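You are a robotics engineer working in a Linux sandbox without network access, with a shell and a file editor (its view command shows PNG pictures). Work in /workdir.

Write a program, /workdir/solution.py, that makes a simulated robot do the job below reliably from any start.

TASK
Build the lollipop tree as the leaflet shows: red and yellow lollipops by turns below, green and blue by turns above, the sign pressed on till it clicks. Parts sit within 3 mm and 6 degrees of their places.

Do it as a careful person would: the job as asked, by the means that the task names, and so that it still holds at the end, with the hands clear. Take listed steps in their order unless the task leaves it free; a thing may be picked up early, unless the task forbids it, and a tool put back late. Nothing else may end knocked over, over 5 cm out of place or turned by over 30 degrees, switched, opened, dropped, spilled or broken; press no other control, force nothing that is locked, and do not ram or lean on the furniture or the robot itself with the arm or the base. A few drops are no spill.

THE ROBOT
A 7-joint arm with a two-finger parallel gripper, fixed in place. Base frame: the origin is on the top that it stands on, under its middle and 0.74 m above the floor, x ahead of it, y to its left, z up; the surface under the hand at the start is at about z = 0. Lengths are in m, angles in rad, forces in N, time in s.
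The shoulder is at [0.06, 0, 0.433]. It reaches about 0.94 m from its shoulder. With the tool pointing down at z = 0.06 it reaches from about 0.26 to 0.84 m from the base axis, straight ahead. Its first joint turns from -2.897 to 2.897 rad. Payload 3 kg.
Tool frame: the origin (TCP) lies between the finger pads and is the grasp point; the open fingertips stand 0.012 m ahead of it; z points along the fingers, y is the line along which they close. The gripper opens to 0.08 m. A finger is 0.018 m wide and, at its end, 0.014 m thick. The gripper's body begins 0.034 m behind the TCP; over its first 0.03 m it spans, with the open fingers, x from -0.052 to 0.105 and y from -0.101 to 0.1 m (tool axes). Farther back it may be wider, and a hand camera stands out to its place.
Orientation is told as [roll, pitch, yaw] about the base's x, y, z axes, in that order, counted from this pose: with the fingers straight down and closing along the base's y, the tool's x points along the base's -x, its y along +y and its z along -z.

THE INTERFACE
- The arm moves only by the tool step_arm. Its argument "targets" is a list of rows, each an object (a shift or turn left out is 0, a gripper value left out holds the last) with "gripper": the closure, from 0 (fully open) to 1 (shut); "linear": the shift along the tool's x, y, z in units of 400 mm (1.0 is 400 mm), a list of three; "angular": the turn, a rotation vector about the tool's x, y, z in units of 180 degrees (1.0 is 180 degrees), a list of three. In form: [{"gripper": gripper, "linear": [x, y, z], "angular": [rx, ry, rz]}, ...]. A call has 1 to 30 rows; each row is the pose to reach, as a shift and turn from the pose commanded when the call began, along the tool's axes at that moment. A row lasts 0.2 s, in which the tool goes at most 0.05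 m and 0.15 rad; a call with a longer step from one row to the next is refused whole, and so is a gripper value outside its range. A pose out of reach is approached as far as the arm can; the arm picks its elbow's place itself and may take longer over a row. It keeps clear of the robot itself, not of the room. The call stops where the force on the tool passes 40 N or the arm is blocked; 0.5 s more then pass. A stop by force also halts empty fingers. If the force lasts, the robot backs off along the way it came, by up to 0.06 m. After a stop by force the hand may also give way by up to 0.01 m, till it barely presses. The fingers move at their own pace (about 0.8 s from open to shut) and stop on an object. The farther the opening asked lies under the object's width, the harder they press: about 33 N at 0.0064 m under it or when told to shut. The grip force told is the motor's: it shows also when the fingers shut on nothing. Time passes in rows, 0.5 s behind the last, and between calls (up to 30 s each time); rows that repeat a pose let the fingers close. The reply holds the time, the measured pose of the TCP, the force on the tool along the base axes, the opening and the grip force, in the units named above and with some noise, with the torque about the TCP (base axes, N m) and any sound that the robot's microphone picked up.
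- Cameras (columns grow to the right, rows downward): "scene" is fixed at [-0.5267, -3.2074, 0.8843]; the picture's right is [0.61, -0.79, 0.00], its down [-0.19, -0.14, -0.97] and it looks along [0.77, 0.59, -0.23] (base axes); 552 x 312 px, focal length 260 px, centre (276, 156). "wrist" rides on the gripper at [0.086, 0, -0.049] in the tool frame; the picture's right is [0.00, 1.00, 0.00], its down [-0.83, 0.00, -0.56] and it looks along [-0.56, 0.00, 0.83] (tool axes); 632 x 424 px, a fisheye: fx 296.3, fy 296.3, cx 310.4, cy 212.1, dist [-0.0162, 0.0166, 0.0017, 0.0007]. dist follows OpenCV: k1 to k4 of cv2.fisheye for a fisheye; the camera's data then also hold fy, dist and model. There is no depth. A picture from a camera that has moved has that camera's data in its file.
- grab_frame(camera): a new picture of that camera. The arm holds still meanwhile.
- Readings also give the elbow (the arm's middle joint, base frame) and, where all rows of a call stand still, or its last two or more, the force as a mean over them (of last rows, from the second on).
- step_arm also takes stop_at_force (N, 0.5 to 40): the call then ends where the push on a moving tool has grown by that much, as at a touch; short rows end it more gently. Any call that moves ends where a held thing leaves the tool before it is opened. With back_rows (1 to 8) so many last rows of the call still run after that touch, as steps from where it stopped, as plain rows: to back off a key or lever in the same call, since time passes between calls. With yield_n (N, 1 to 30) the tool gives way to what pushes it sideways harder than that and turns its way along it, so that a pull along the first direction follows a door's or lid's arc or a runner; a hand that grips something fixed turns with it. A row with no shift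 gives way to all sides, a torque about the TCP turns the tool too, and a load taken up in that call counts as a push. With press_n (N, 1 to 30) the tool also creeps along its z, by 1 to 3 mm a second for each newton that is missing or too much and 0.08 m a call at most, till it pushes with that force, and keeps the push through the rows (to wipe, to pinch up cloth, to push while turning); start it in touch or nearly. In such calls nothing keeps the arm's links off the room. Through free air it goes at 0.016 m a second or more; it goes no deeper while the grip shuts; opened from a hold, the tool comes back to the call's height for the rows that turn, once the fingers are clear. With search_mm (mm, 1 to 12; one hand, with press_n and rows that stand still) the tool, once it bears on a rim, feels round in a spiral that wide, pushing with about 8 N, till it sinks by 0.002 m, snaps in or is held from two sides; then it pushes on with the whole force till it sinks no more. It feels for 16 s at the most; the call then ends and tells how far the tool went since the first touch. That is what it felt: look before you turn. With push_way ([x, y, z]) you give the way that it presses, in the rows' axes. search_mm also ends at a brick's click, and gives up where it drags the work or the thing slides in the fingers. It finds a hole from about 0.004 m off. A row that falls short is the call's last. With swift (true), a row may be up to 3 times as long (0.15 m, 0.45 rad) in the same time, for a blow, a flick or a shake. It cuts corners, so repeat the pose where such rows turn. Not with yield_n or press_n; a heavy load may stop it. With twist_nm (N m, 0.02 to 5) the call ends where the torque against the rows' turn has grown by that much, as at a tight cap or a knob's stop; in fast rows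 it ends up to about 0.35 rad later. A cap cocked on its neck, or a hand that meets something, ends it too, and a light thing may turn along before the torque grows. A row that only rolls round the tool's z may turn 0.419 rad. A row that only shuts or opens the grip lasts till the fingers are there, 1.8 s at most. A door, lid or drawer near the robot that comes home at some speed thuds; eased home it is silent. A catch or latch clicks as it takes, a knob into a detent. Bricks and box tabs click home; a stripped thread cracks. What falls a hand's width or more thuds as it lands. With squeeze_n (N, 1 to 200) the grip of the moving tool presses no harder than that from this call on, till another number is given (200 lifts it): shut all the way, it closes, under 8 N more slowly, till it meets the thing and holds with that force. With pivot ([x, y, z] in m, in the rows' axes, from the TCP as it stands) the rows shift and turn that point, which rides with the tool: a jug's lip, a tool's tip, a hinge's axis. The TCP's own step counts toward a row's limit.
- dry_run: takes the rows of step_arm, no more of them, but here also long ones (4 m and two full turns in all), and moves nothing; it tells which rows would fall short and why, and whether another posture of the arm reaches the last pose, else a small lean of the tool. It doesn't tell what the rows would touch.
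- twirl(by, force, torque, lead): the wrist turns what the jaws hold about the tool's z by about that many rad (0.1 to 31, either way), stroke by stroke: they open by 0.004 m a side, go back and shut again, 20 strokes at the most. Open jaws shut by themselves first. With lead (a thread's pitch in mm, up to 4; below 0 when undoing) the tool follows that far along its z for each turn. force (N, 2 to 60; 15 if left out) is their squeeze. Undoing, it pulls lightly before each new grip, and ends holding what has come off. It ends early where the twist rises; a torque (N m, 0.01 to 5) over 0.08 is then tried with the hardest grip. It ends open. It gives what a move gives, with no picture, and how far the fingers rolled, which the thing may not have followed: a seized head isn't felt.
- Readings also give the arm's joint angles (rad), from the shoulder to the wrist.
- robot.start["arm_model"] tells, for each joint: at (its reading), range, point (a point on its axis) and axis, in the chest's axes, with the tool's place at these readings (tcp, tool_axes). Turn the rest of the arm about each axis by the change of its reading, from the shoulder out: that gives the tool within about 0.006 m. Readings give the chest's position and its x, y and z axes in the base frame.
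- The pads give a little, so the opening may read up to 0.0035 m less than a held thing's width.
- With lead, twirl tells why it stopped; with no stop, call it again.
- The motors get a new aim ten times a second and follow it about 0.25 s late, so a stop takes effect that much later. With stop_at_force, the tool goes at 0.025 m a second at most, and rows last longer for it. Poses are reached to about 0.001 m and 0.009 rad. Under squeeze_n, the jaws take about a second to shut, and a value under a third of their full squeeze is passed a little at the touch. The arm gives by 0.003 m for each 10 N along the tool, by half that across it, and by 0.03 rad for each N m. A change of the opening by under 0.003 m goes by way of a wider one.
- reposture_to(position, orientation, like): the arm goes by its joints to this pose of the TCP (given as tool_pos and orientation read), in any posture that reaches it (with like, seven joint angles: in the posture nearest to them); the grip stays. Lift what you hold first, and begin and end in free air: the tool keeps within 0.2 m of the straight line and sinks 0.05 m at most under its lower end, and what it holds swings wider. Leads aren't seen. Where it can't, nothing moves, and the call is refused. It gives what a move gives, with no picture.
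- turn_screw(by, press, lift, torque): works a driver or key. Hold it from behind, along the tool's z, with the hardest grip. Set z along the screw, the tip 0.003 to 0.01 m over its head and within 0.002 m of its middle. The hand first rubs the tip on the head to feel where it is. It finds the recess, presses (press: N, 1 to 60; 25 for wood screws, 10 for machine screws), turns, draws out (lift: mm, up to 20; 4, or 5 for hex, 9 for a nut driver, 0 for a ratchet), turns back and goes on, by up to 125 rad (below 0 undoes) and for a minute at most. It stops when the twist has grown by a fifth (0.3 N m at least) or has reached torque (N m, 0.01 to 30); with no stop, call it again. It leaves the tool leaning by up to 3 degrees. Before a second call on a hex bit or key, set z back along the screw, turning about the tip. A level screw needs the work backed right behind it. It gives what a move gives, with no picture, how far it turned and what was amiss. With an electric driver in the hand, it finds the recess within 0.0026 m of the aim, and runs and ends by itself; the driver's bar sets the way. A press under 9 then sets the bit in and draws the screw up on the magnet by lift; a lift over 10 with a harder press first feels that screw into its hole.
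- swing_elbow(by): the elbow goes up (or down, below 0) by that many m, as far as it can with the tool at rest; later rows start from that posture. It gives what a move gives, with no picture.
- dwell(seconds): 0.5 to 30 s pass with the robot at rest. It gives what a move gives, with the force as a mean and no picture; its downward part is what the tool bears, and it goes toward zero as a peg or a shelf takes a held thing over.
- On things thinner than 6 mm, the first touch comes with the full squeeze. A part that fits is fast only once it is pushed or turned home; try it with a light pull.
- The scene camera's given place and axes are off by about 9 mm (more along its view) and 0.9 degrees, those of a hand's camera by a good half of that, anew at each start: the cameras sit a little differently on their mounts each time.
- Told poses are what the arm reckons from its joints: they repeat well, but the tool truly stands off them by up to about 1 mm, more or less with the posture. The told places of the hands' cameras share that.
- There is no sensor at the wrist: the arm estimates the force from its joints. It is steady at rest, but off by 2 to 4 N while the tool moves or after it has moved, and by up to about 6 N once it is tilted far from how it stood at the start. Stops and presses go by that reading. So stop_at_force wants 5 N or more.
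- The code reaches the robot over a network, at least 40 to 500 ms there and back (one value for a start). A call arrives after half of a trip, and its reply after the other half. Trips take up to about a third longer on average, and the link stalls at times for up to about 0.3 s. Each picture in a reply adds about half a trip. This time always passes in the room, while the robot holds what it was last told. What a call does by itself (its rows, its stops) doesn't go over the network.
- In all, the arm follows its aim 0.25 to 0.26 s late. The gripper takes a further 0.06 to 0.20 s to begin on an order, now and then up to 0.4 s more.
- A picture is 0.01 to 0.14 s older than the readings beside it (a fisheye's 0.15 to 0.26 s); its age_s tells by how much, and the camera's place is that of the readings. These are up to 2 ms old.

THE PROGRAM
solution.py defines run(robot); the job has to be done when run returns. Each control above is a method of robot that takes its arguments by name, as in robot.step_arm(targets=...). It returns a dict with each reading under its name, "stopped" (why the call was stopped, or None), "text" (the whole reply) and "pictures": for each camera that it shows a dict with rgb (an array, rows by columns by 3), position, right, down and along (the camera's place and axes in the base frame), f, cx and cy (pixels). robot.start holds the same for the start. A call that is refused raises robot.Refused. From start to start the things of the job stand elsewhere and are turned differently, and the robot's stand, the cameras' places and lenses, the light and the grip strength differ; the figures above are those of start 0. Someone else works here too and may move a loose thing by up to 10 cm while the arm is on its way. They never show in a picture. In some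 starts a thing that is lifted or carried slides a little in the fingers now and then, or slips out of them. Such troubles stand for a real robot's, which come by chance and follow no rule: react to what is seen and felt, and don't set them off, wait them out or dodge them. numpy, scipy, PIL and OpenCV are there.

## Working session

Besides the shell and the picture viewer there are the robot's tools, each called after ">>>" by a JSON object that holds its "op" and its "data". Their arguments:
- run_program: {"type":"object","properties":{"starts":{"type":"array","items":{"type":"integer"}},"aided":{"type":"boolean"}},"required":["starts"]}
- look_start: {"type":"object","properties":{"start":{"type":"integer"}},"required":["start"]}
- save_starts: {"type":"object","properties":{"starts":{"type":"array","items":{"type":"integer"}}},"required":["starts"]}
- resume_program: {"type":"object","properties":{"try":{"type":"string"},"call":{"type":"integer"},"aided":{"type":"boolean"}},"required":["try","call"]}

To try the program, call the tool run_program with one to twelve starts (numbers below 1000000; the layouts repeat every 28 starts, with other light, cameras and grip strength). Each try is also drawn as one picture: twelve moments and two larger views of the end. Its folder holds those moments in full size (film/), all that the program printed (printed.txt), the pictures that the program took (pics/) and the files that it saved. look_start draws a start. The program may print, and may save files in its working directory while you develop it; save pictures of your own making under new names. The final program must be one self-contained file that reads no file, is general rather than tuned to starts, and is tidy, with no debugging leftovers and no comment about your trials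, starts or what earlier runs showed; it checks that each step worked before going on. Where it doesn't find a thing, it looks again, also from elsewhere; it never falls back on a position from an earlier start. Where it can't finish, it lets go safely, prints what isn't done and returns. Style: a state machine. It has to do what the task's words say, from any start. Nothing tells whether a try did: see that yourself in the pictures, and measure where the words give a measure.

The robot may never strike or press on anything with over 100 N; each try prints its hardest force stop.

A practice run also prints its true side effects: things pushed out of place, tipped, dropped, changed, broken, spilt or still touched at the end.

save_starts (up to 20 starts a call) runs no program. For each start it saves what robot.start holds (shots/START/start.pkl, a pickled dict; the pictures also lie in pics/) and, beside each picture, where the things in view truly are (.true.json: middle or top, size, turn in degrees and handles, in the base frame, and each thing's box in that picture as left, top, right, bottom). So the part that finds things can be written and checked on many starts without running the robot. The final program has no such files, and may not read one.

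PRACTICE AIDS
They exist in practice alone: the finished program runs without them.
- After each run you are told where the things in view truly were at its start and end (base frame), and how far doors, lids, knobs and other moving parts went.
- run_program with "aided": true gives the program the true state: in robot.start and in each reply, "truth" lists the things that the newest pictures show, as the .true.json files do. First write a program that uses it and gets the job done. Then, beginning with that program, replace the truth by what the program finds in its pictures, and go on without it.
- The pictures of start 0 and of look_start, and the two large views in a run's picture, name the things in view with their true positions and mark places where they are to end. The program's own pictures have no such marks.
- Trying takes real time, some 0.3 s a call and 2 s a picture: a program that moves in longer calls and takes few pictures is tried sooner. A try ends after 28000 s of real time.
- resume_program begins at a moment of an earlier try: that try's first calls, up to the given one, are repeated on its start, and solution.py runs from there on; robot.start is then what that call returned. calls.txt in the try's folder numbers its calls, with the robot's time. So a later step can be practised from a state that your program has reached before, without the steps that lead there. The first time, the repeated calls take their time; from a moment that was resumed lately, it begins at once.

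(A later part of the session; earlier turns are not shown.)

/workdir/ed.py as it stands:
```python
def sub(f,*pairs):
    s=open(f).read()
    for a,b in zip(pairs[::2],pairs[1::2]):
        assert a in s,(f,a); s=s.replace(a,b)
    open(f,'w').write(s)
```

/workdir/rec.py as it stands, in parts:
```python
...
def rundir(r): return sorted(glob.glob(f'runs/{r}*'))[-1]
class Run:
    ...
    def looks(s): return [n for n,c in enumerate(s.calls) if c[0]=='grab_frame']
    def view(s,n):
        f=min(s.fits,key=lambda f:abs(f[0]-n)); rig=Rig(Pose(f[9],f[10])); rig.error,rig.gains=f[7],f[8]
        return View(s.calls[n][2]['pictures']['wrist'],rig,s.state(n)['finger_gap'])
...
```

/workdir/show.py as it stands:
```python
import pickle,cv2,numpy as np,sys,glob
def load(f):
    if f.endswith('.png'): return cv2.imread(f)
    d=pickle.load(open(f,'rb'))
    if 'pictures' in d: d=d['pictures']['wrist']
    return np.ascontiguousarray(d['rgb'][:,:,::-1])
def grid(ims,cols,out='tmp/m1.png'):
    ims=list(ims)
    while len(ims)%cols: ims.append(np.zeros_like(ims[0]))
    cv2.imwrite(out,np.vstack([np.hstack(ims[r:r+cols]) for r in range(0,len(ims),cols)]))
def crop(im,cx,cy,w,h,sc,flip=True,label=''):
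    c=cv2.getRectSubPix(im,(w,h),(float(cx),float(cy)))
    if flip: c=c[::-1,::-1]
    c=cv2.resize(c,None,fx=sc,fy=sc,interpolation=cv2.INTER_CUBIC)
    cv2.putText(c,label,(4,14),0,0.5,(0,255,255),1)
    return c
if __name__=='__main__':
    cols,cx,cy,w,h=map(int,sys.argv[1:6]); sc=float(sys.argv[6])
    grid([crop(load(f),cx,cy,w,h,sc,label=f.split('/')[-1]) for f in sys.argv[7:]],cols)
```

```bash
cd /workdir; cat rec.py; cat dev.py | head -60; grep -n "fit@\(20[0-9]\|21[0-9]\|26[0-9]\|27[0-9]\|32[0-9]\|33[0-9]\|45[0-9]\)" runs/018_start6/log.txt | cut -c1-150
```

```text
from dev import *
import sys
np.set_printoptions(precision=2,suppress=True,linewidth=200)
SH={s.name:s for s in [FOOT,LARGE_TIER,SMALL_TIER,SPACER,SIGN,*LOLLIPOPS.values()]}
def rundir(r): return sorted(glob.glob(f'runs/{r}*'))[-1]
class Run:
    def __init__(s,r):
        s.dir=rundir(r); s.calls=[]
        with open(s.dir+'/rec.pkl','rb') as f:
            while True:
                try: s.calls.append(pickle.load(f))
                except Exception: break
        if len(s.calls)>1 and s.calls[1][0]=='resumed':
            r,n=s.calls[1][2]; old=Run(r); s.calls=old.calls[:n+1]+s.calls[2:]; s.old=[f for f in old.fits if f[0]<=n]
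        try: s.fits=getattr(s,'old',[])+pickle.load(open(s.dir+'/fits.pkl','rb'))
        except Exception: s.fits=[]
    def state(s,n):
        while not isinstance(s.calls[n][2],dict) or 'finger_gap' not in s.calls[n][2]: n-=1
        return s.calls[n][2]
    def looks(s): return [n for n,c in enumerate(s.calls) if c[0]=='grab_frame']
    def view(s,n):
        f=min(s.fits,key=lambda f:abs(f[0]-n)); rig=Rig(Pose(f[9],f[10])); rig.error,rig.gains=f[7],f[8]
        return View(s.calls[n][2]['pictures']['wrist'],rig,s.state(n)['finger_gap'])
    def parts(s,n,prior=False): return [Part(SH[f[1]],Pose(*(f[4:6] if prior else f[2:4]))) for f in s.fits if f[0]==n and f[1] in SH]
if __name__=='__main__':
    R=Run(sys.argv[1]); cols=int(sys.argv[2]); sc=float(sys.argv[3]); box=list(map(int,sys.argv[4].split(','))) if ',' in sys.argv[4] else None; ims=[]
    for a in sys.argv[5:]:
        n=int(a.rstrip('r')); v=R.view(n); P=[] if a.endswith('r') else R.parts(n)
        im=draw(v,P,P,sc=sc)
        if box: x,y,w,h=[int(b*sc) for b in box]; im=np.ascontiguousarray(im[y:y+h,x:x+w])
        cv2.putText(im,a,(4,14),0,0.5,(0,255,255),1); ims.append(im)
    show.grid(ims,cols)
import pickle,glob,json,numpy as np,cv2
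import show
def truth_of(s):
    T={}
    for f in sorted(glob.glob(f'data/s{s}/*.pkl')):
        for t in pickle.load(open(f,'rb')).get('truth',[]): T[(t['name'],tuple(t['centre']))]=t
    return list(T.values())
STARTS=[0,1,3,6,10,11,15,18,21,27]
from core import *
def tool_of(d): return Pose(Rotation.from_euler('xyz',d['orientation']).as_matrix()@TOOL_DOWN,d['tool_pos'])
def load_views(pattern,rig=None):
    ds=[pickle.load(open(f,'rb')) for f in sorted(glob.glob(pattern))]
    if rig is None:
        seats=[tool_of(d).inverse()@told_pose(d['pictures']['wrist']) for d in ds]
        rig=Rig(Pose(Rotation.from_matrix([s.R for s in seats]).mean().as_matrix(),np.mean([s.p for s in seats],0)))
    vs=[View(d['pictures']['wrist'],rig,d['finger_gap']) for d in ds]
    for v,d in zip(vs,ds): v.d=d
    return vs
def draw(v,parts,others=(),sc=2,size=None):
    im=cv2.resize(v.rgb[:,:,::-1].astype(np.uint8),None,fx=sc,fy=sc,interpolation=cv2.INTER_CUBIC); allp=[]
    for p in parts:
        pts,n,_,off,s=match(v,p,2,others)
        for q,x,st in zip(v.project(pts),off,s):
            cv2.circle(im,tuple(np.round(q*sc+(sc-1)/2).astype(int)),1 if sc>2 else 0,(0,255,0) if abs(x)<1 and st>5 else (0,0,255) if st>5 else (255,0,255),-1); allp.append(q)
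    if size:
        c=(np.max(allp,0)+np.min(allp,0))/2*sc if allp else v.centre*sc
        return show.crop(im,c[0],c[1],size,size,1)
    return np.ascontiguousarray(im[::-1,::-1])
135:   fit@203 yellow lollipop score 0.86 shift [0.1, 0.7, 0.0] turn [0.1, -0.4, 0.3]
136:   fit@203 large tier score 0.92 shift [-0.6, 1.3, 0.7] turn [0.0, -0.1, 0.5]
137:   fit@205 yellow lollipop score 0.87 shift [-0.4, 0.2, 0.1] turn [0.1, -1.3, 0.3]
138:   fit@205 large tier score 0.72 shift [-0.9, 0.4, 0.7] turn [-0.1, -0.5, 0.3]
139:   fit@207 yellow lollipop score 0.68 shift [-0.8, 0.2, -0.4] turn [0.2, -2.3, 0.1]
140:   fit@207 large tier score 0.61 shift [0.8, 0.2, -0.2] turn [-0.2, -0.4, -1.0]
141:   fit@209 yellow lollipop score 0.63 shift [0.1, -0.1, 0.6] turn [-0.3, 0.3, 0.2]
142:   fit@209 large tier score 0.58 shift [-1.5, -0.1, 1.2] turn [-0.2, -0.8, 1.5]
143:   fit@211 yellow lollipop score 0.70 shift [-0.8, 0.2, -0.2] turn [-0.0, -1.9, 0.2]
144:   fit@211 large tier score 0.57 shift [0.9, 0.1, 0.4] turn [-0.1, -0.5, -1.2]
180:   fit@261 red lollipop score 0.84 shift [-0.1, 0.2, 0.6] turn [-1.6, -0.4, -0.2]
181:   fit@261 large tier score 0.96 shift [-1.4, 1.6, 0.2] turn [-0.0, -0.1, -0.0]
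182:   fit@263 red lollipop score 0.84 shift [0.4, 0.3, -0.1] turn [0.5, -0.1, 0.0]
183:   fit@263 large tier score 0.72 shift [-0.3, 0.8, 1.6] turn [-0.0, -0.2, 0.5]
184:   fit@265 red lollipop score 0.78 shift [0.1, 0.2, -0.1] turn [-1.3, -0.6, 0.0]
185:   fit@265 large tier score 0.78 shift [0.9, 0.2, 0.4] turn [-0.1, -0.3, -1.1]
186:   fit@267 red lollipop score 0.83 shift [0.2, -0.2, -0.1] turn [-0.1, 0.1, 0.0]
187:   fit@267 large tier score 0.77 shift [-0.7, -0.2, 0.5] turn [-0.1, -0.3, 0.8]
188:   fit@269 red lollipop score 0.87 shift [-0.0, 0.1, -0.0] turn [-1.4, -0.5, -0.0]
189:   fit@269 large tier score 0.80 shift [-0.5, 0.1, 1.4] turn [-0.1, -0.3, -0.2]
228:   fit@323 yellow lollipop score 0.73 shift [-0.4, 0.5, 0.3] turn [0.1, 0.4, -0.1]
229:   fit@323 large tier score 0.00 shift [0.0, 0.0, 0.0] turn [0.0, 0.0, 0.0]
230:   fit@325 yellow lollipop score 0.73 shift [-1.0, 0.2, -0.0] turn [-0.0, -1.5, -0.0]
231:   fit@325 large tier score 0.79 shift [-2.1, 1.6, -0.4] turn [0.5, -0.7, 1.0]
232:   fit@327 yellow lollipop score 0.80 shift [1.7, 0.1, 0.0] turn [0.3, 1.2, -0.1]
233:   fit@327 large tier score 0.80 shift [0.4, 0.1, -0.6] turn [0.6, -0.6, -0.1]
234:   fit@329 yellow lollipop score 0.76 shift [0.2, 0.5, -0.1] turn [0.5, 0.1, 0.0]
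235:   fit@329 large tier score 0.76 shift [-0.3, -0.5, -0.5] turn [0.5, -0.5, 0.2]
236:   fit@331 yellow lollipop score 0.73 shift [0.1, 0.6, -0.2] turn [0.9, 0.1, 0.0]
237:   fit@331 large tier score 0.74 shift [0.6, 0.4, -0.5] turn [0.6, -0.7, -0.2]
328:   fit@452 blue lollipop score 0.71 shift [0.0, 0.2, 0.0] turn [-0.0, 0.0, 0.2]
329:   fit@452 small tier score 0.71 shift [-1.5, 3.0, 0.3] turn [-0.0, 0.0, 1.4]
330:   fit@454 blue lollipop score 0.80 shift [-0.0, 0.7, -0.3] turn [1.3, 0.0, 0.1]
331:   fit@454 small tier score 0.62 shift [1.0, -1.9, -0.2] turn [-0.5, 0.2, -0.5]
332:   fit@456 blue lollipop score 0.87 shift [-0.0, 0.0, 0.0] turn [-0.1, 0.7, 0.2]
333:   fit@456 small tier score 0.57 shift [0.5, -2.5, -1.7] turn [-0.6, 0.2, 0.7]
334:   fit@458 blue lollipop score 0.80 shift [-0.0, 0.7, -0.3] turn [1.2, -0.0, 0.1]
335:   fit@458 small tier score 0.58 shift [-0.2, 0.5, -1.5] turn [-0.6, 0.1, -0.0]
```

```bash
cd /workdir; python3 rec.py 018_start6 2 1.5 - 203 205 207 211; cp tmp/m1.png tmp/a1.png; python3 rec.py 018_start6 2 1.5 - 263 269 331 458; cp tmp/m1.png tmp/a2.png
```

```text
(no output)
```

View /workdir/tmp/a1.png

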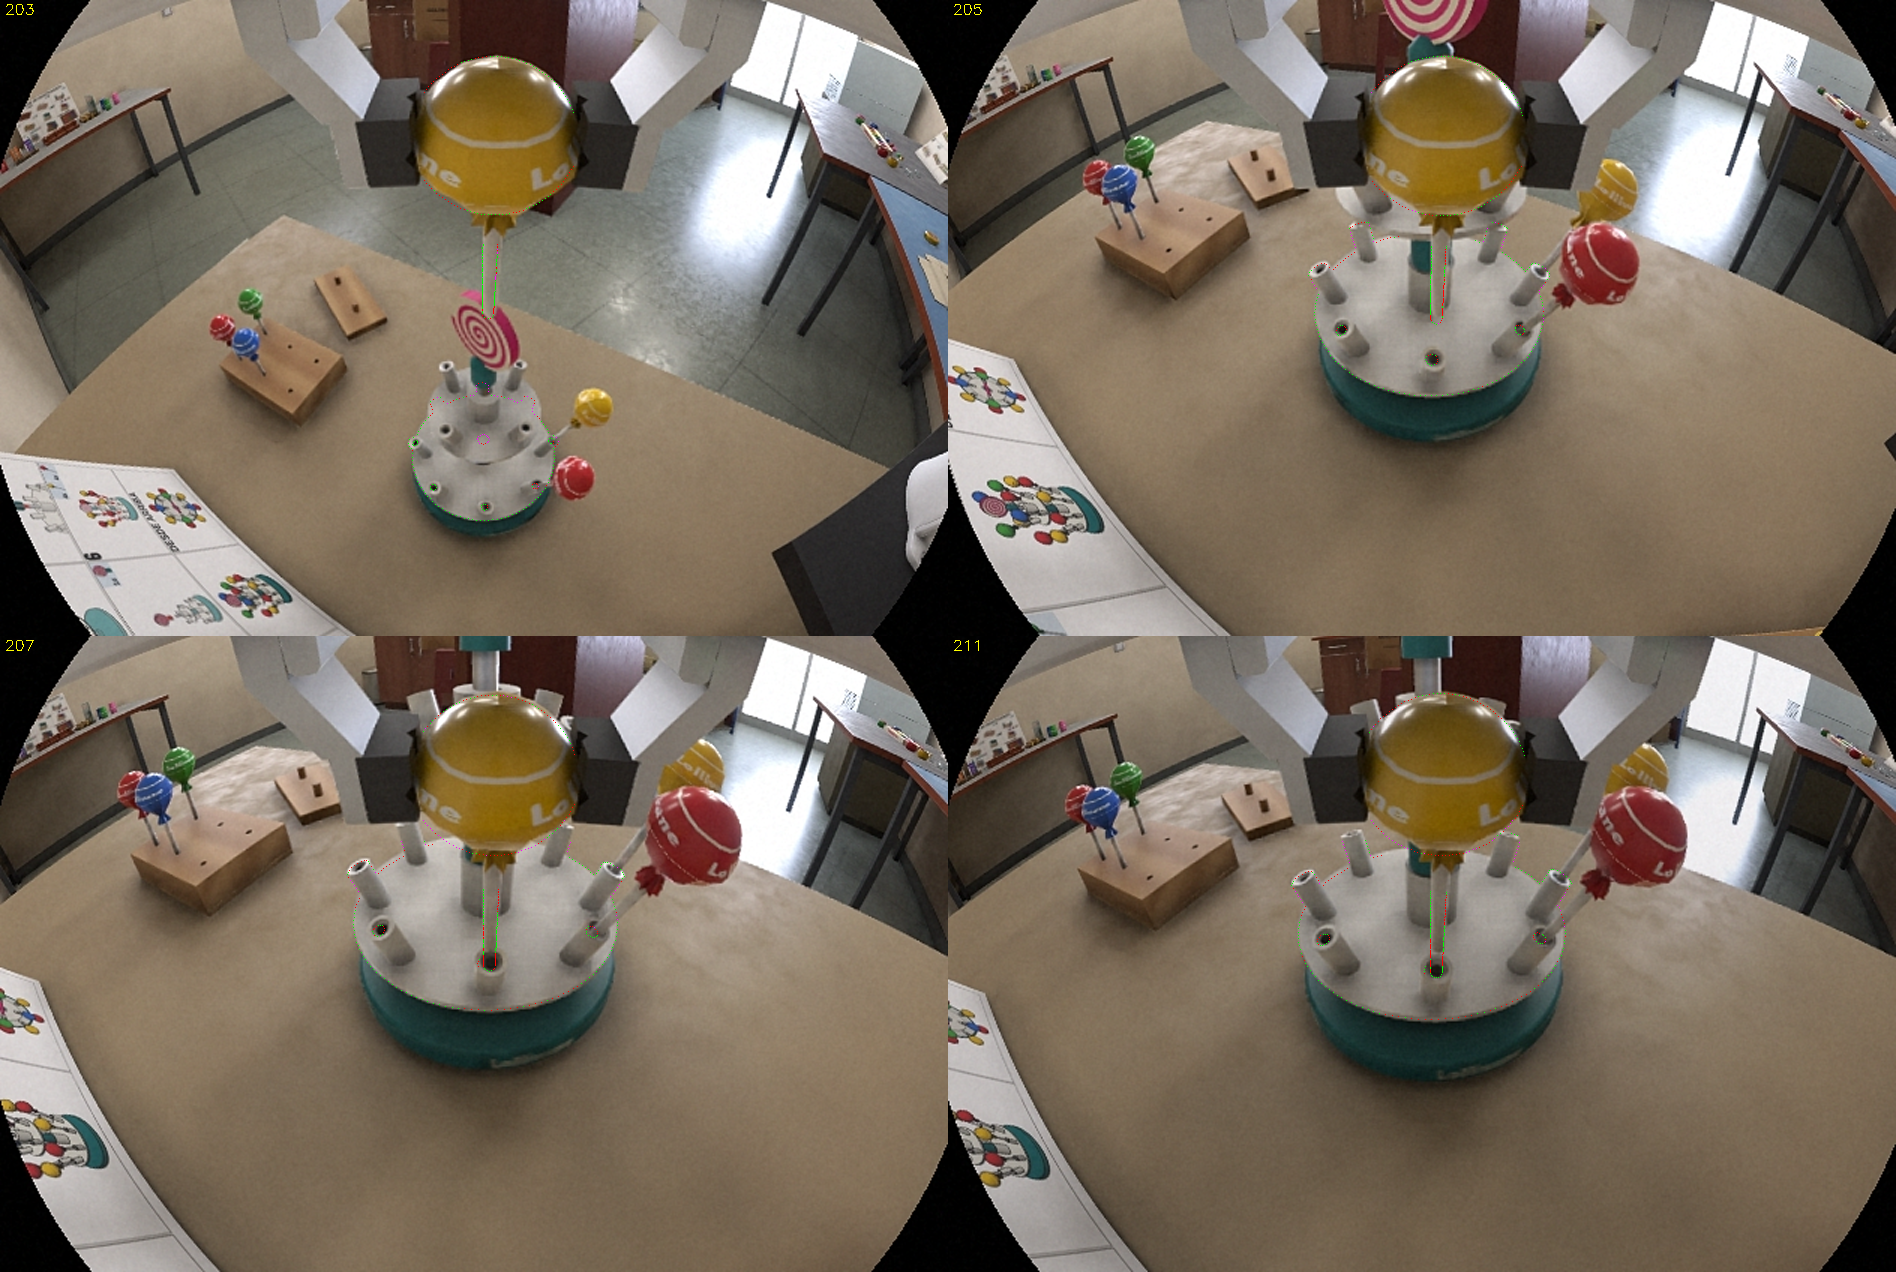

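View /workdir/tmp/a2.png

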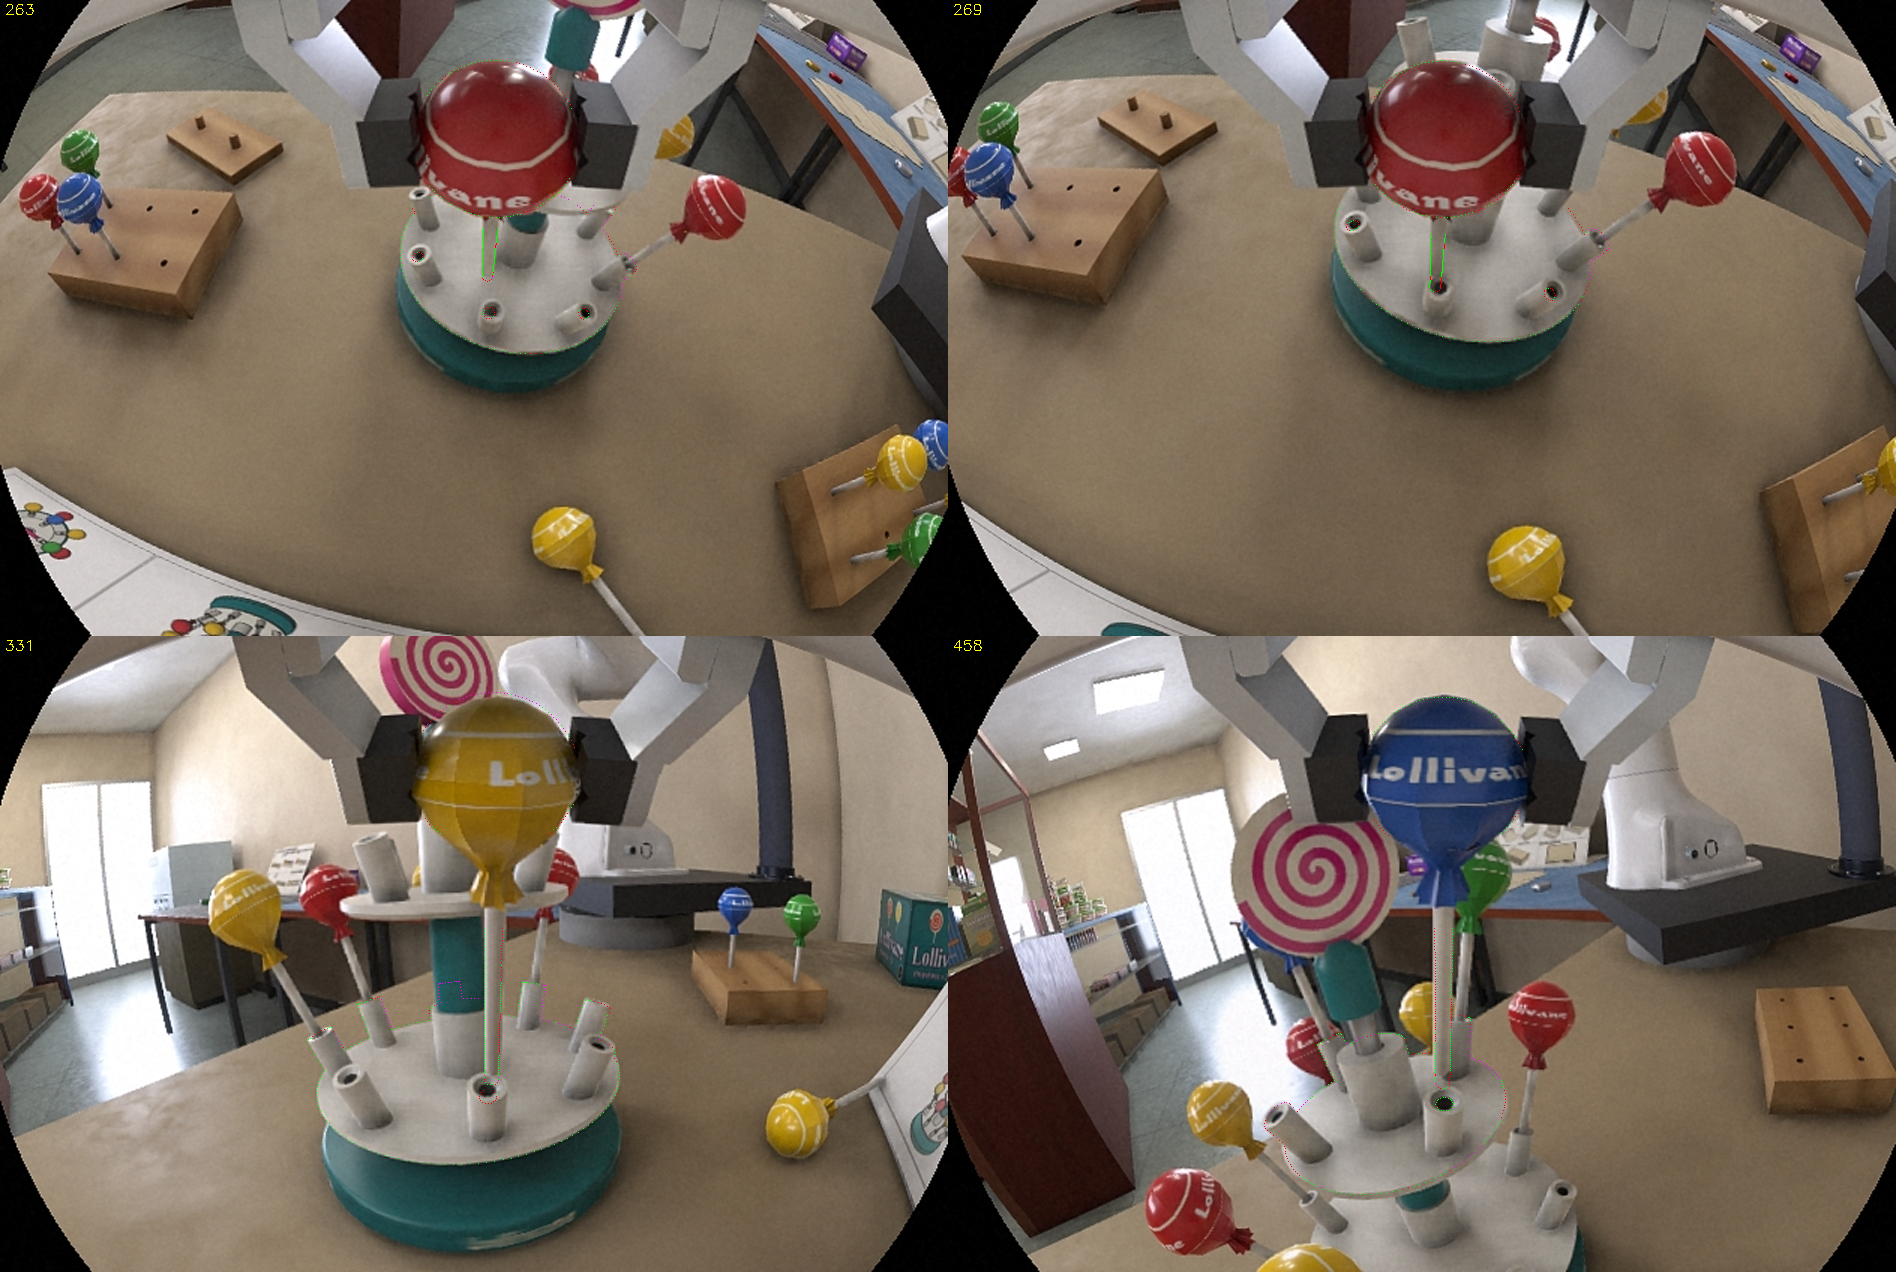

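```bash
cd /workdir; python3 rec.py 018_start1 2 1.2 - 119 123 125 127r; cp tmp/m1.png tmp/a1.png; python3 rec.py 018_start0 2 1.2 - 153 157; cp tmp/m1.png tmp/a2.png; python3 - <<'E'
from rec import *
R=Run('018_start1')
for n in (124,126): print(R.calls[n][2]['text'][:700])
R=Run('018_start15')
for n in (88,89,91): print(len(R.calls[n][1]['targets']),R.calls[n][2]['text'][:500])
E
```

```text
Traceback (most recent call last):
  File "/workdir/rec.py", line 28, in <module>
    n=int(a.rstrip('r')); v=R.view(n); P=[] if a.endswith('r') else R.parts(n)
                            ~~~~~~^^^
  File "/workdir/rec.py", line 23, in view
    return View(s.calls[n][2]['pictures']['wrist'],rig,s.state(n)['finger_gap'])
                ~~~~~~~^^^
IndexError: list index out of range
Traceback (most recent call last):
  File "<stdin>", line 3, in <module>
IndexError: list index out of range
```

View /workdir/tmp/a1.png

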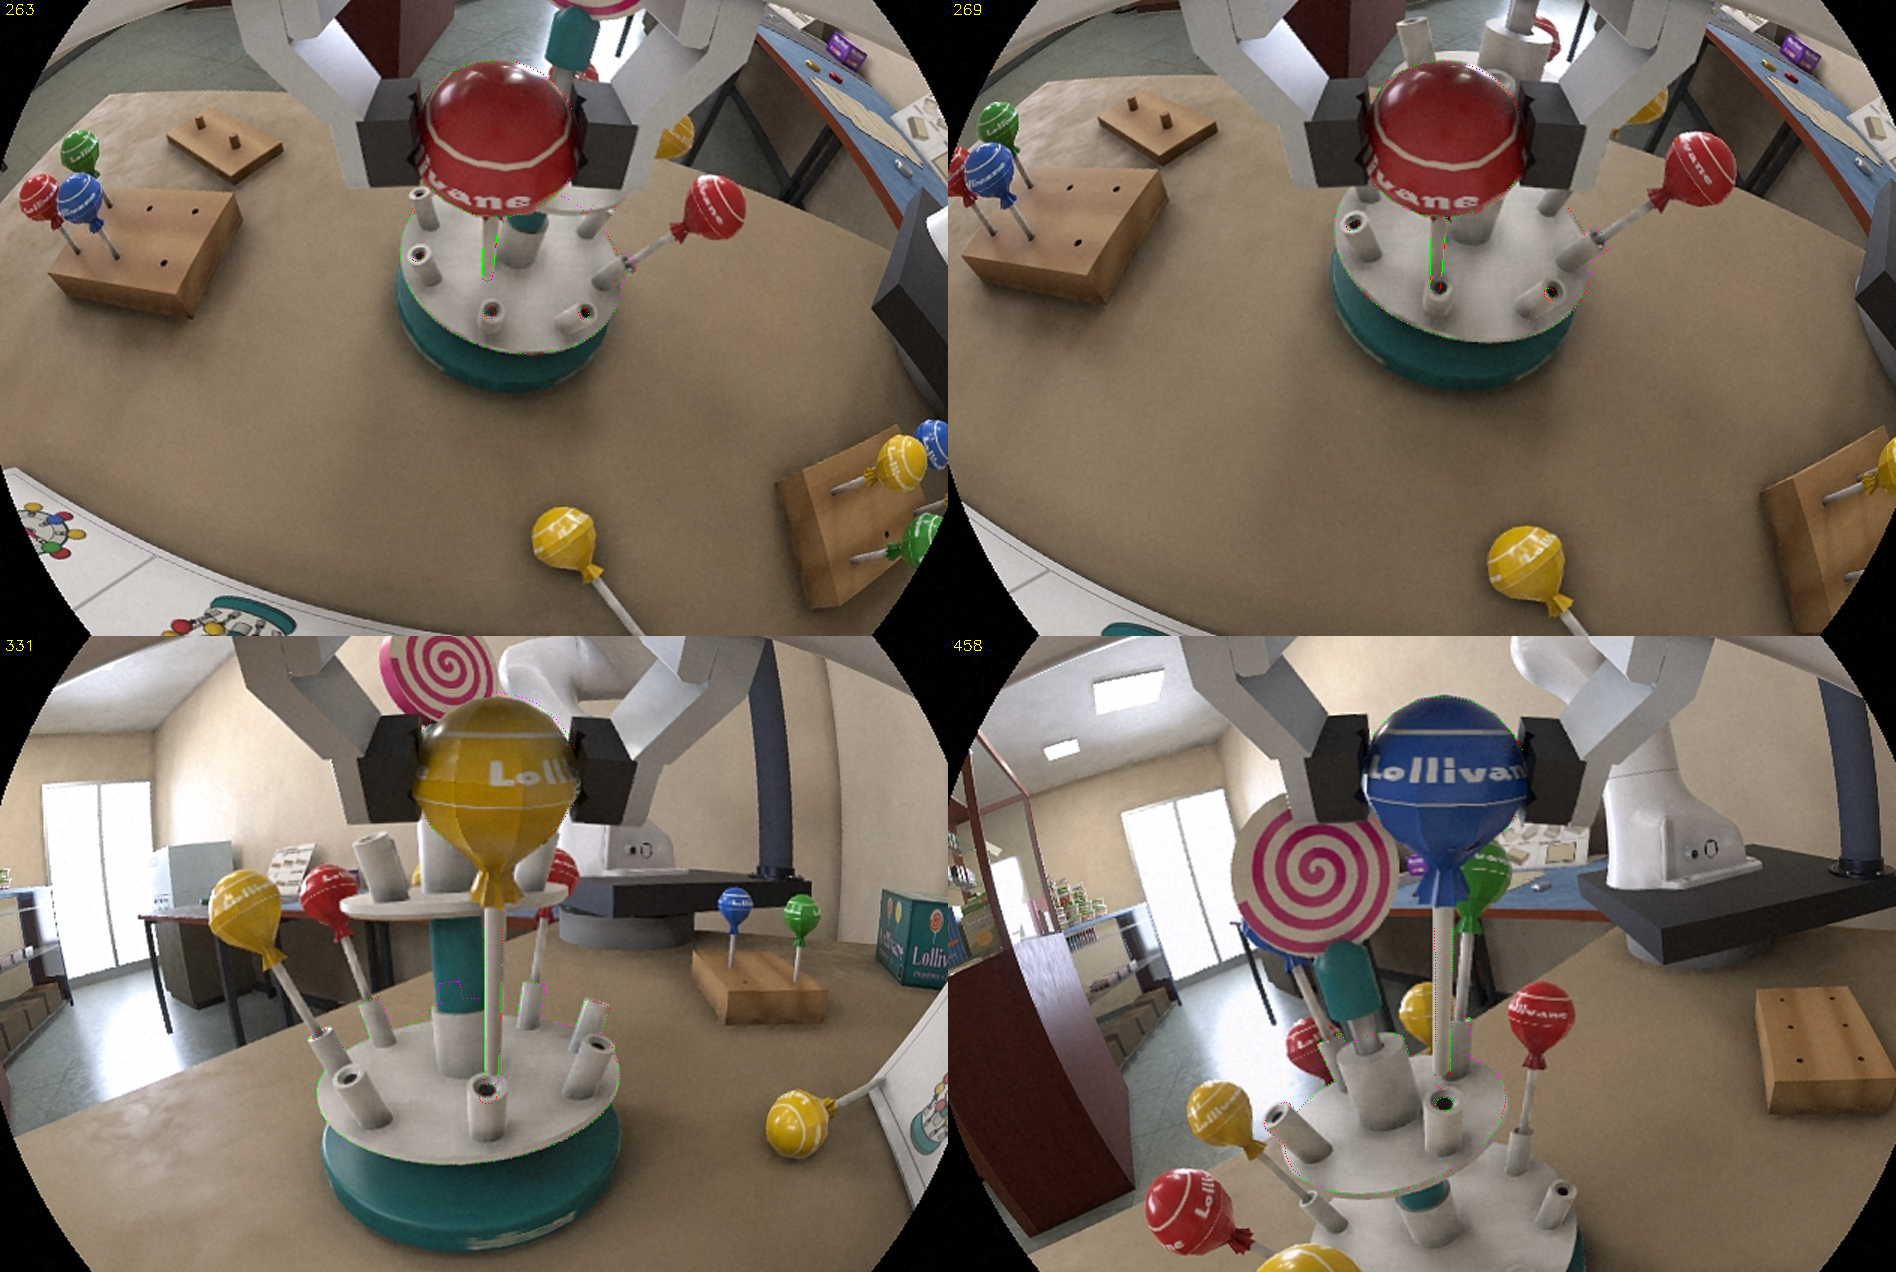

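View /workdir/tmp/a2.png

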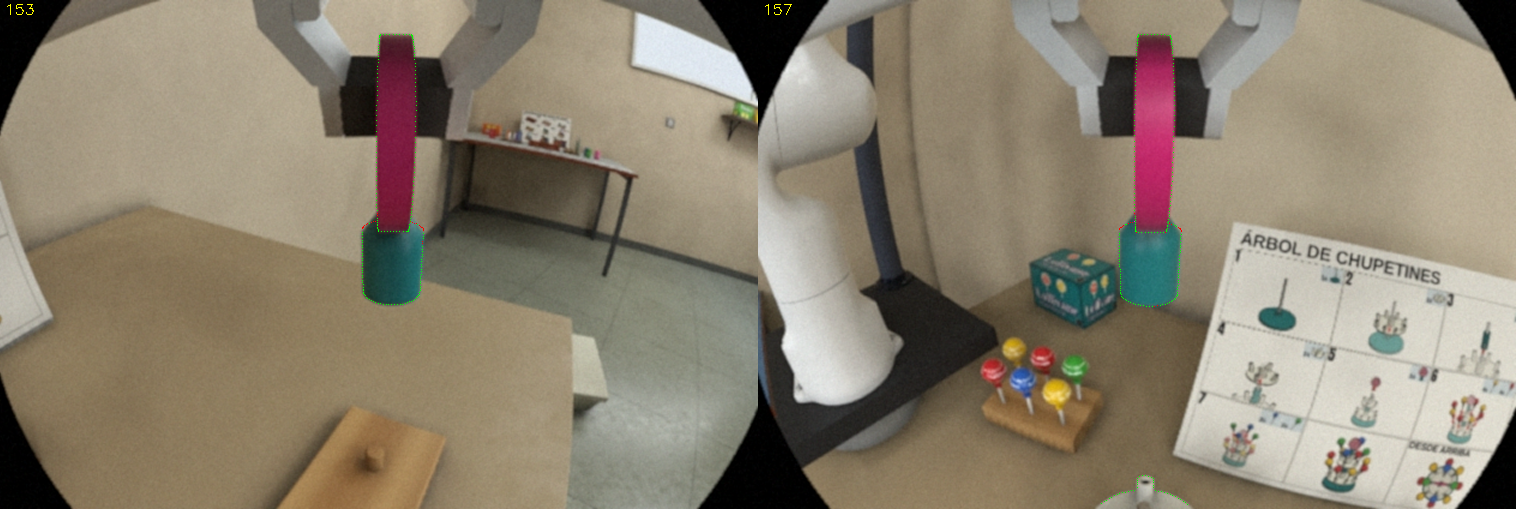

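```bash
cd /workdir; python3 - <<'E'
from ed import sub
sub('rec.py',"def rundir(r): return sorted(glob.glob(f'runs/{r}*'))[-1]","def rundir(r): return (glob.glob('runs/'+r.replace('s','_start') if '_' not in r else 'runs/'+r) or sorted(glob.glob(f'runs/{r}*')))[-1]")
E
python3 rec.py 018s1 2 1.2 - 119 123 125 127r; python3 - <<'E'
from rec import *
R=Run('018s1')
for n in (124,126): print(R.calls[n][2]['text'][:700])
R=Run('018s15')
for n in (88,89,91): print(len(R.calls[n][1]['targets']),R.calls[n][2]['text'][:500])
E
```

```text
clock: 182.9
tool_pos: [0.5321, -0.1801, 0.2986]
orientation: [-0.009, -0.442, 1.679]
contact_force: [0.4, 1.3, -0.6]
moment: [-0.14, 0.04, -0.04]
finger_gap: 0.0072
grip_force: 37.9
joint angles: [-0.286, 0.19, -0.195, 2.173, 0.461, 1.082, -2.442]
elbow: [0.1891, -0.0548, 0.728]
joints allow a turn about the tool's z of: [4.538, -1.222]
chest position: [-0.0001, 0.0001, 0.4331]
chest axes: [[1.0, 0.0, 0.0], [0.0, 1.0, 0.0], [0.0, 0.0, 1.0]]
clock: 184.4
tool_pos: [0.5325, -0.1782, 0.2679]
orientation: [-0.002, -0.426, 1.678]
contact_force: [-0.9, 2.4, 16.9]
moment: [-0.08, 0.18, 0.1]
finger_gap: 0.0072
grip_force: 38.6
joint angles: [-0.283, 0.241, -0.185, 2.192, 0.476, 1.011, -2.463]
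elbow: [0.204, -0.0579, 0.7211]
joints allow a turn about the tool's z of: [4.887, -1.222]
chest position: [-0.0002, 0.0001, 0.4331]
chest axes: [[1.0, 0.0, 0.0003], [0.0, 1.0, -0.0001], [-0.0003, 0.0001, 1.0]]
4 clock: 134.7
tool_pos: [0.3324, 0.3405, 0.0691]
orientation: [0.0, -0.003, -0.592]
contact_force: [0.2, -0.2, -0.4]
moment: [0.0, 0.14, -0.07]
finger_gap: 0.0252
grip_force: 36.2
joint angles: [0.895, 0.572, -0.003, 2.505, -0.031, 0.063, 1.515]
elbow: [0.211, 0.1879, 0.6542]
joints allow a turn about the tool's z of: [1.396, -6.109]
chest position: [0.0001, -0.0001, 0.4329]
chest axes: [[1.0, 0.0, 0.0], [0.0, 1.0, 0.0], [0.0, 0.0, 1.0]]
4 clock: 136.2
tool_pos: [0.3312, 0.3408, 0.1517]
orientation: [0.0, -0.004, -0.583]
contact_force: [-0.4, 1.0, -0.9]
moment: [-0.01, 0.09, -0.01]
finger_gap: 0.0252
grip_force: 35.7
joint angles: [0.892, 0.302, 0.003, 2.59, -0.021, 0.25, 1.499]
elbow: [0.1681, 0.1349, 0.71]
joints allow a turn about the tool's z of: [1.396, -5.934]
chest position: [0.0001, -0.0001, 0.4329]
chest axes: [[1.0, 0.0, 0.0], [0.0, 1.0, 0.0], [0.0, 0.0, 1.0]]
7 clock: 138.8
tool_pos: [0.3312, 0.3408, 0.3672]
orientation: [0.004, -0.005, -0.585]
contact_force: [-0.6, 0.7, -1.0]
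moment: [-0.11, 0.08, -0.15]
finger_gap: 0.0
grip_force: 26.7
joint angles: [0.867, -0.253, 0.031, 2.527, 0.005, 0.864, 1.48]
elbow: [0.058, 0.002, 0.7599]
joints allow a turn about the tool's z of: [0.698, -5.934]
chest position: [0.0001, -0.0002, 0.4329]
chest axes: [[1.0, 0.0, 0.0], [0.0, 1.0, 0.0], [0.0, 0.0, 1.0]]
heard: thud
stopped in row 7: the held thing left the tool; t
```

View /workdir/tmp/m1.png

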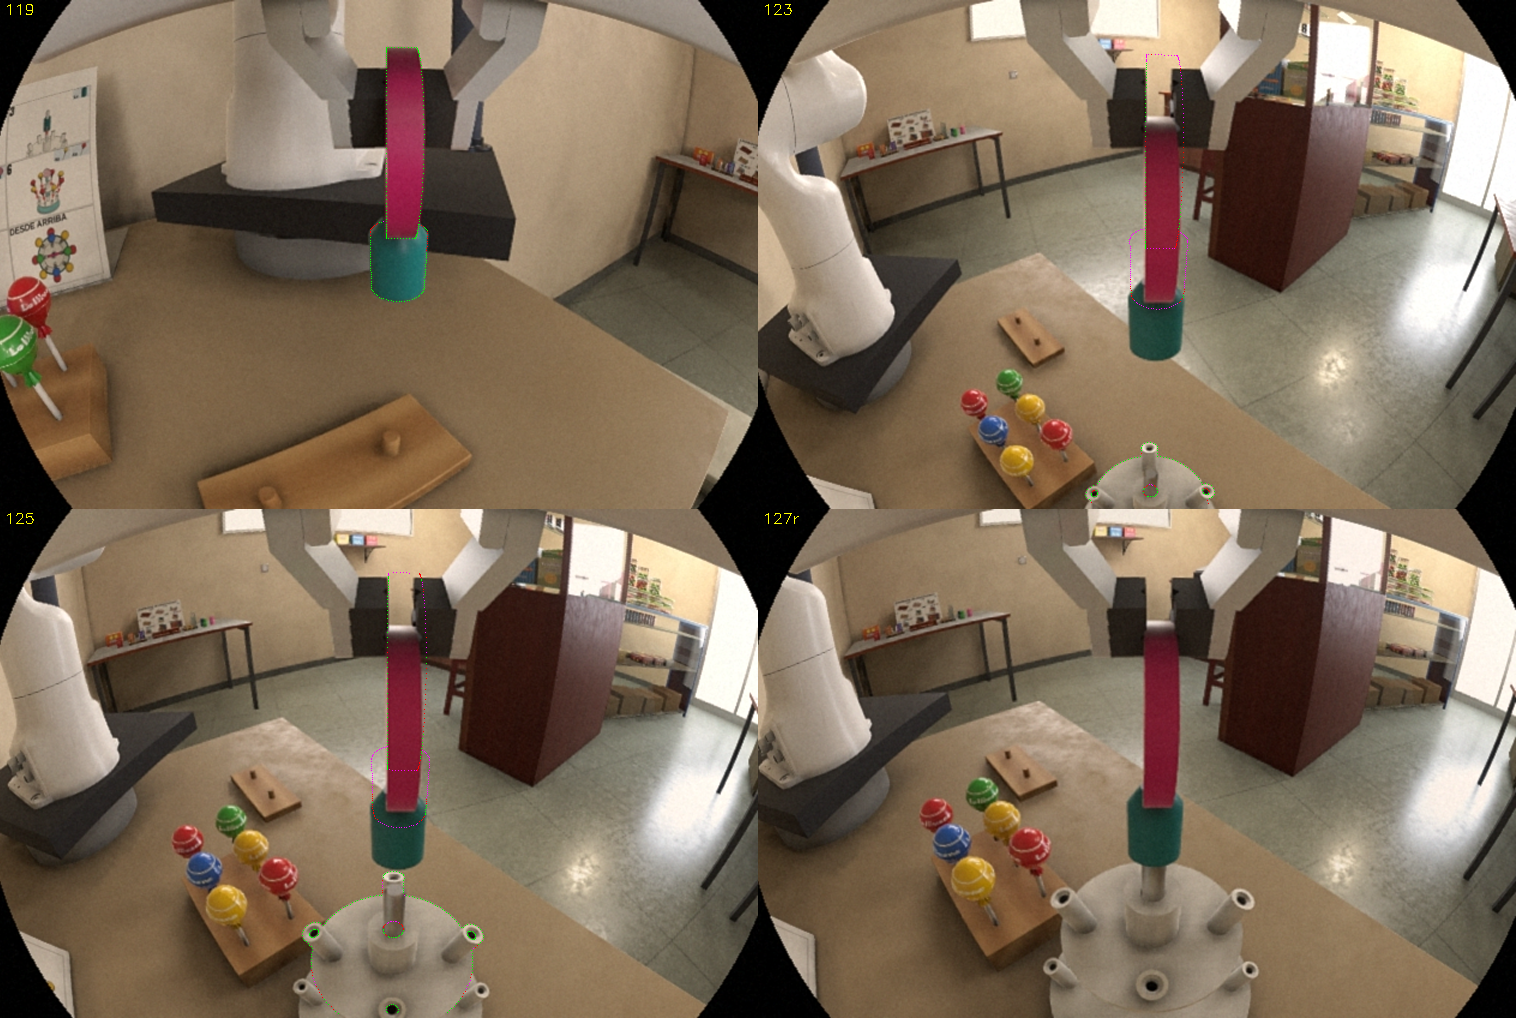

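```bash
cd /workdir; head -n 52 runs/018_start0/log.txt | cut -c1-330 | grep -v "fit@.*large tier"
```

```text
[0] t=0 seek_foot 
[2] t=1 survey 
   loose [('large ', [263.0, 2.8, -0.0]), ('spacer', [841.5, -58.4, 12.0]), ('small ', [666.4, -45.5, 0.0]), ('sign', [913.2, -54.7, 12.0]), ('red lo', [211.6, 158.7, 89.0]), ('red lo', [671.3, 71.7, 89.0]), ('red lo', [729.2, 163.5, 89.0]), ('red lo', [245.5, 219.5, 89.0]), ('yellow', [304.2, 183.3, 89.0]), ('yellow', [646.0, 1
[27] t=29 choose 
   route large tier [263.0, 2.8, -0.0] (5.76 (-0.35 0.0)) 0.94 [-0.03  0.6   0.02  2.89  0.   -0.    0.03] 2.8s
[27] t=29 approach large tier
[33] t=55 grasp large tier
[37] t=62 carry large tier
   route large tier [262.8, 3.2, 117.4] 0.55 0.0 [0.15 0.39 0.01 2.34 0.06 0.76 0.09] 5.5s
[40] t=66 align large tier
   fit@42 foot score 0.00 shift [0.0, 0.0, 0.0] turn [0.0, 0.0, 0.0]
   fit@44 foot score 0.00 shift [0.0, 0.0, 0.0] turn [0.0, 0.0, 0.0]
   fit@46 foot score 0.00 shift [0.0, 0.0, 0.0] turn [0.0, 0.0, 0.0]
[46] t=71 insert large tier
   insert short 0 0 0.0002 []
[48] t=76 release large tier
[52] t=80 choose 
   route spacer [841.5, -58.4, 12.0] (0.0 (0.25 0.0)) 0.0 [-0.08  1.24  0.01  1.15  0.02  0.5  -0.1 ] 0.3s
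[52] t=80 approach spacer
   fit@57 spacer score 0.99 shift [-0.9, -0.7, -0.0] turn [0.3, -0.7, -0.0]
   fit@59 spacer score 0.96 shift [-0.3, 0.1, 0.3] turn [-0.4, 0.4, 0.0]
[59] t=90 grasp spacer
[63] t=97 carry spacer
   fit@64 spacer score 0.89 shift [-0.1, 0.2, -0.8] turn [0.1, 0.3, -0.0]
   route spacer [840.8, -58.7, 120.1] 2.79 0.0 [ 0.18  0.35 -0.    2.4  -0.01  0.64 -3.15] 10.2s
[66] t=105 align spacer
   fit@68 spacer score 0.96 shift [1.5, 0.0, 1.0] turn [0.4, -0.1, 0.0]
   fit@70 spacer score 1.00 shift [-0.3, 0.0, -0.0] turn [-0.8, 0.2, -0.0]
   fit@72 spacer score 0.97 shift [0.0, 0.0, 0.0] turn [0.1, -0.0, -0.0]
[72] t=110 insert spacer
   insert short 0 0 0.0004 []
[74] t=116 release spacer
[78] t=120 choose 
   route small tier [666.4, -45.5, 0.0] (2.44 (0.0 0.0)) 0.04 [-0.07  0.9   0.    1.86  0.    0.39 -2.35] 0.1s
[78] t=120 approach small tier
   fit@83 small tier score 1.00 shift [-0.6, -0.3, 0.1] turn [0.3, 0.0, -0.1]
   fit@85 small tier score 0.51 shift [-0.0, 0.0, -0.1] turn [0.0, 0.1, 0.0]
[85] t=130 grasp small tier
   SETBACK The grip missed. | None
[89] t=136 survey small tier
   loose [('small ', [583.5, -93.8, 0.0]), ('sign', [911.7, -53.7, 12.0]), ('red lo', [212.1, 158.7, 89.0]), ('red lo', [245.7, 219.5, 89.0]), ('red lo', [671.2, 71.4, 89.0]), ('red lo', [729.1, 162.9, 89.0]), ('yellow', [645.8, 115.4, 89.0]), ('yellow', [304.7, 183.3, 89.0]), ('yellow', [198.6, 207.8, 89.0]), ('yellow', [712.7,
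[115] t=170 choose 
   route small tier [583.5, -93.8, 0.0] (2.44 (0.0 0.0)) 0.04 [-0.18  0.78  0.    2.14  0.    0.21 -2.46] 0.1s
```

```bash
cd /workdir; python3 rec.py 018s0 3 1 - 83 85 42r 44r 46r 49r; cat runs/018_start0/calls.txt | sed -n 78,92p | cut -c1-160
```

```text
78 120.1 s grab_frame
79 121.9 s step_arm
80 123.9 s reposture_to
81 125.3 s step_arm
82 127.6 s step_arm
83 127.8 s grab_frame
84 129.6 s step_arm
85 129.8 s grab_frame
86 132.4 s step_arm
87 133.7 s step_arm
88 135.0 s step_arm
89 136.5 s step_arm
90 138.6 s step_arm
91 140.0 s step_arm
92 146.0 s reposture_toTraceback (most recent call last):
  File "/workdir/rec.py", line 28, in <module>
    n=int(a.rstrip('r')); v=R.view(n); P=[] if a.endswith('r') else R.parts(n)
                            ~~~~~~^^^
  File "/workdir/rec.py", line 23, in view
    return View(s.calls[n][2]['pictures']['wrist'],rig,s.state(n)['finger_gap'])
                ~~~~~~~~~~~~~~~~~~~~~~~~~^^^^^^^^^
KeyError: 'wrist'
```

View /workdir/tmp/m1.png

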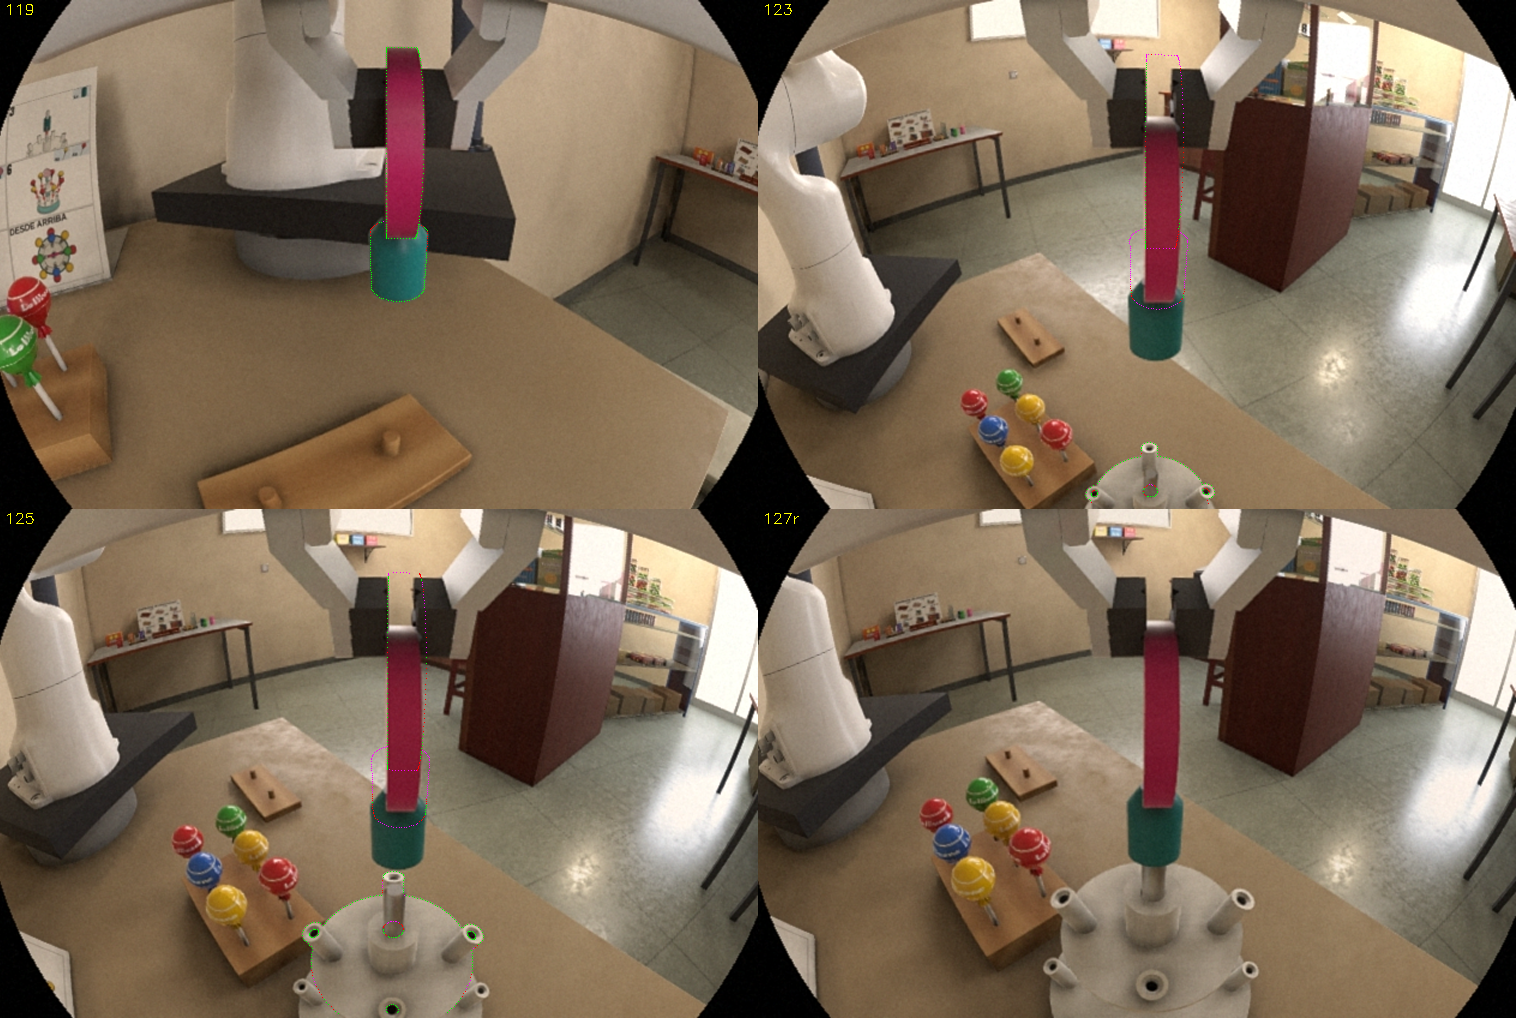

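```bash
cd /workdir; python3 - <<'E'
from ed import sub
sub('rec.py',"if __name__=='__main__':\n","if __name__=='__main__':\n    import os\n    if os.path.exists('tmp/m1.png'): os.remove('tmp/m1.png')\n")
sub('rec.py',"n=int(a.rstrip('r')); v=R.view(n)","n=min(R.looks(),key=lambda k:abs(k-int(a.rstrip('r')))); v=R.view(n)")
E
python3 rec.py 018s0 3 0.8 - 83 85 42r 44r 46r 52r
```

```text
(no output)
```

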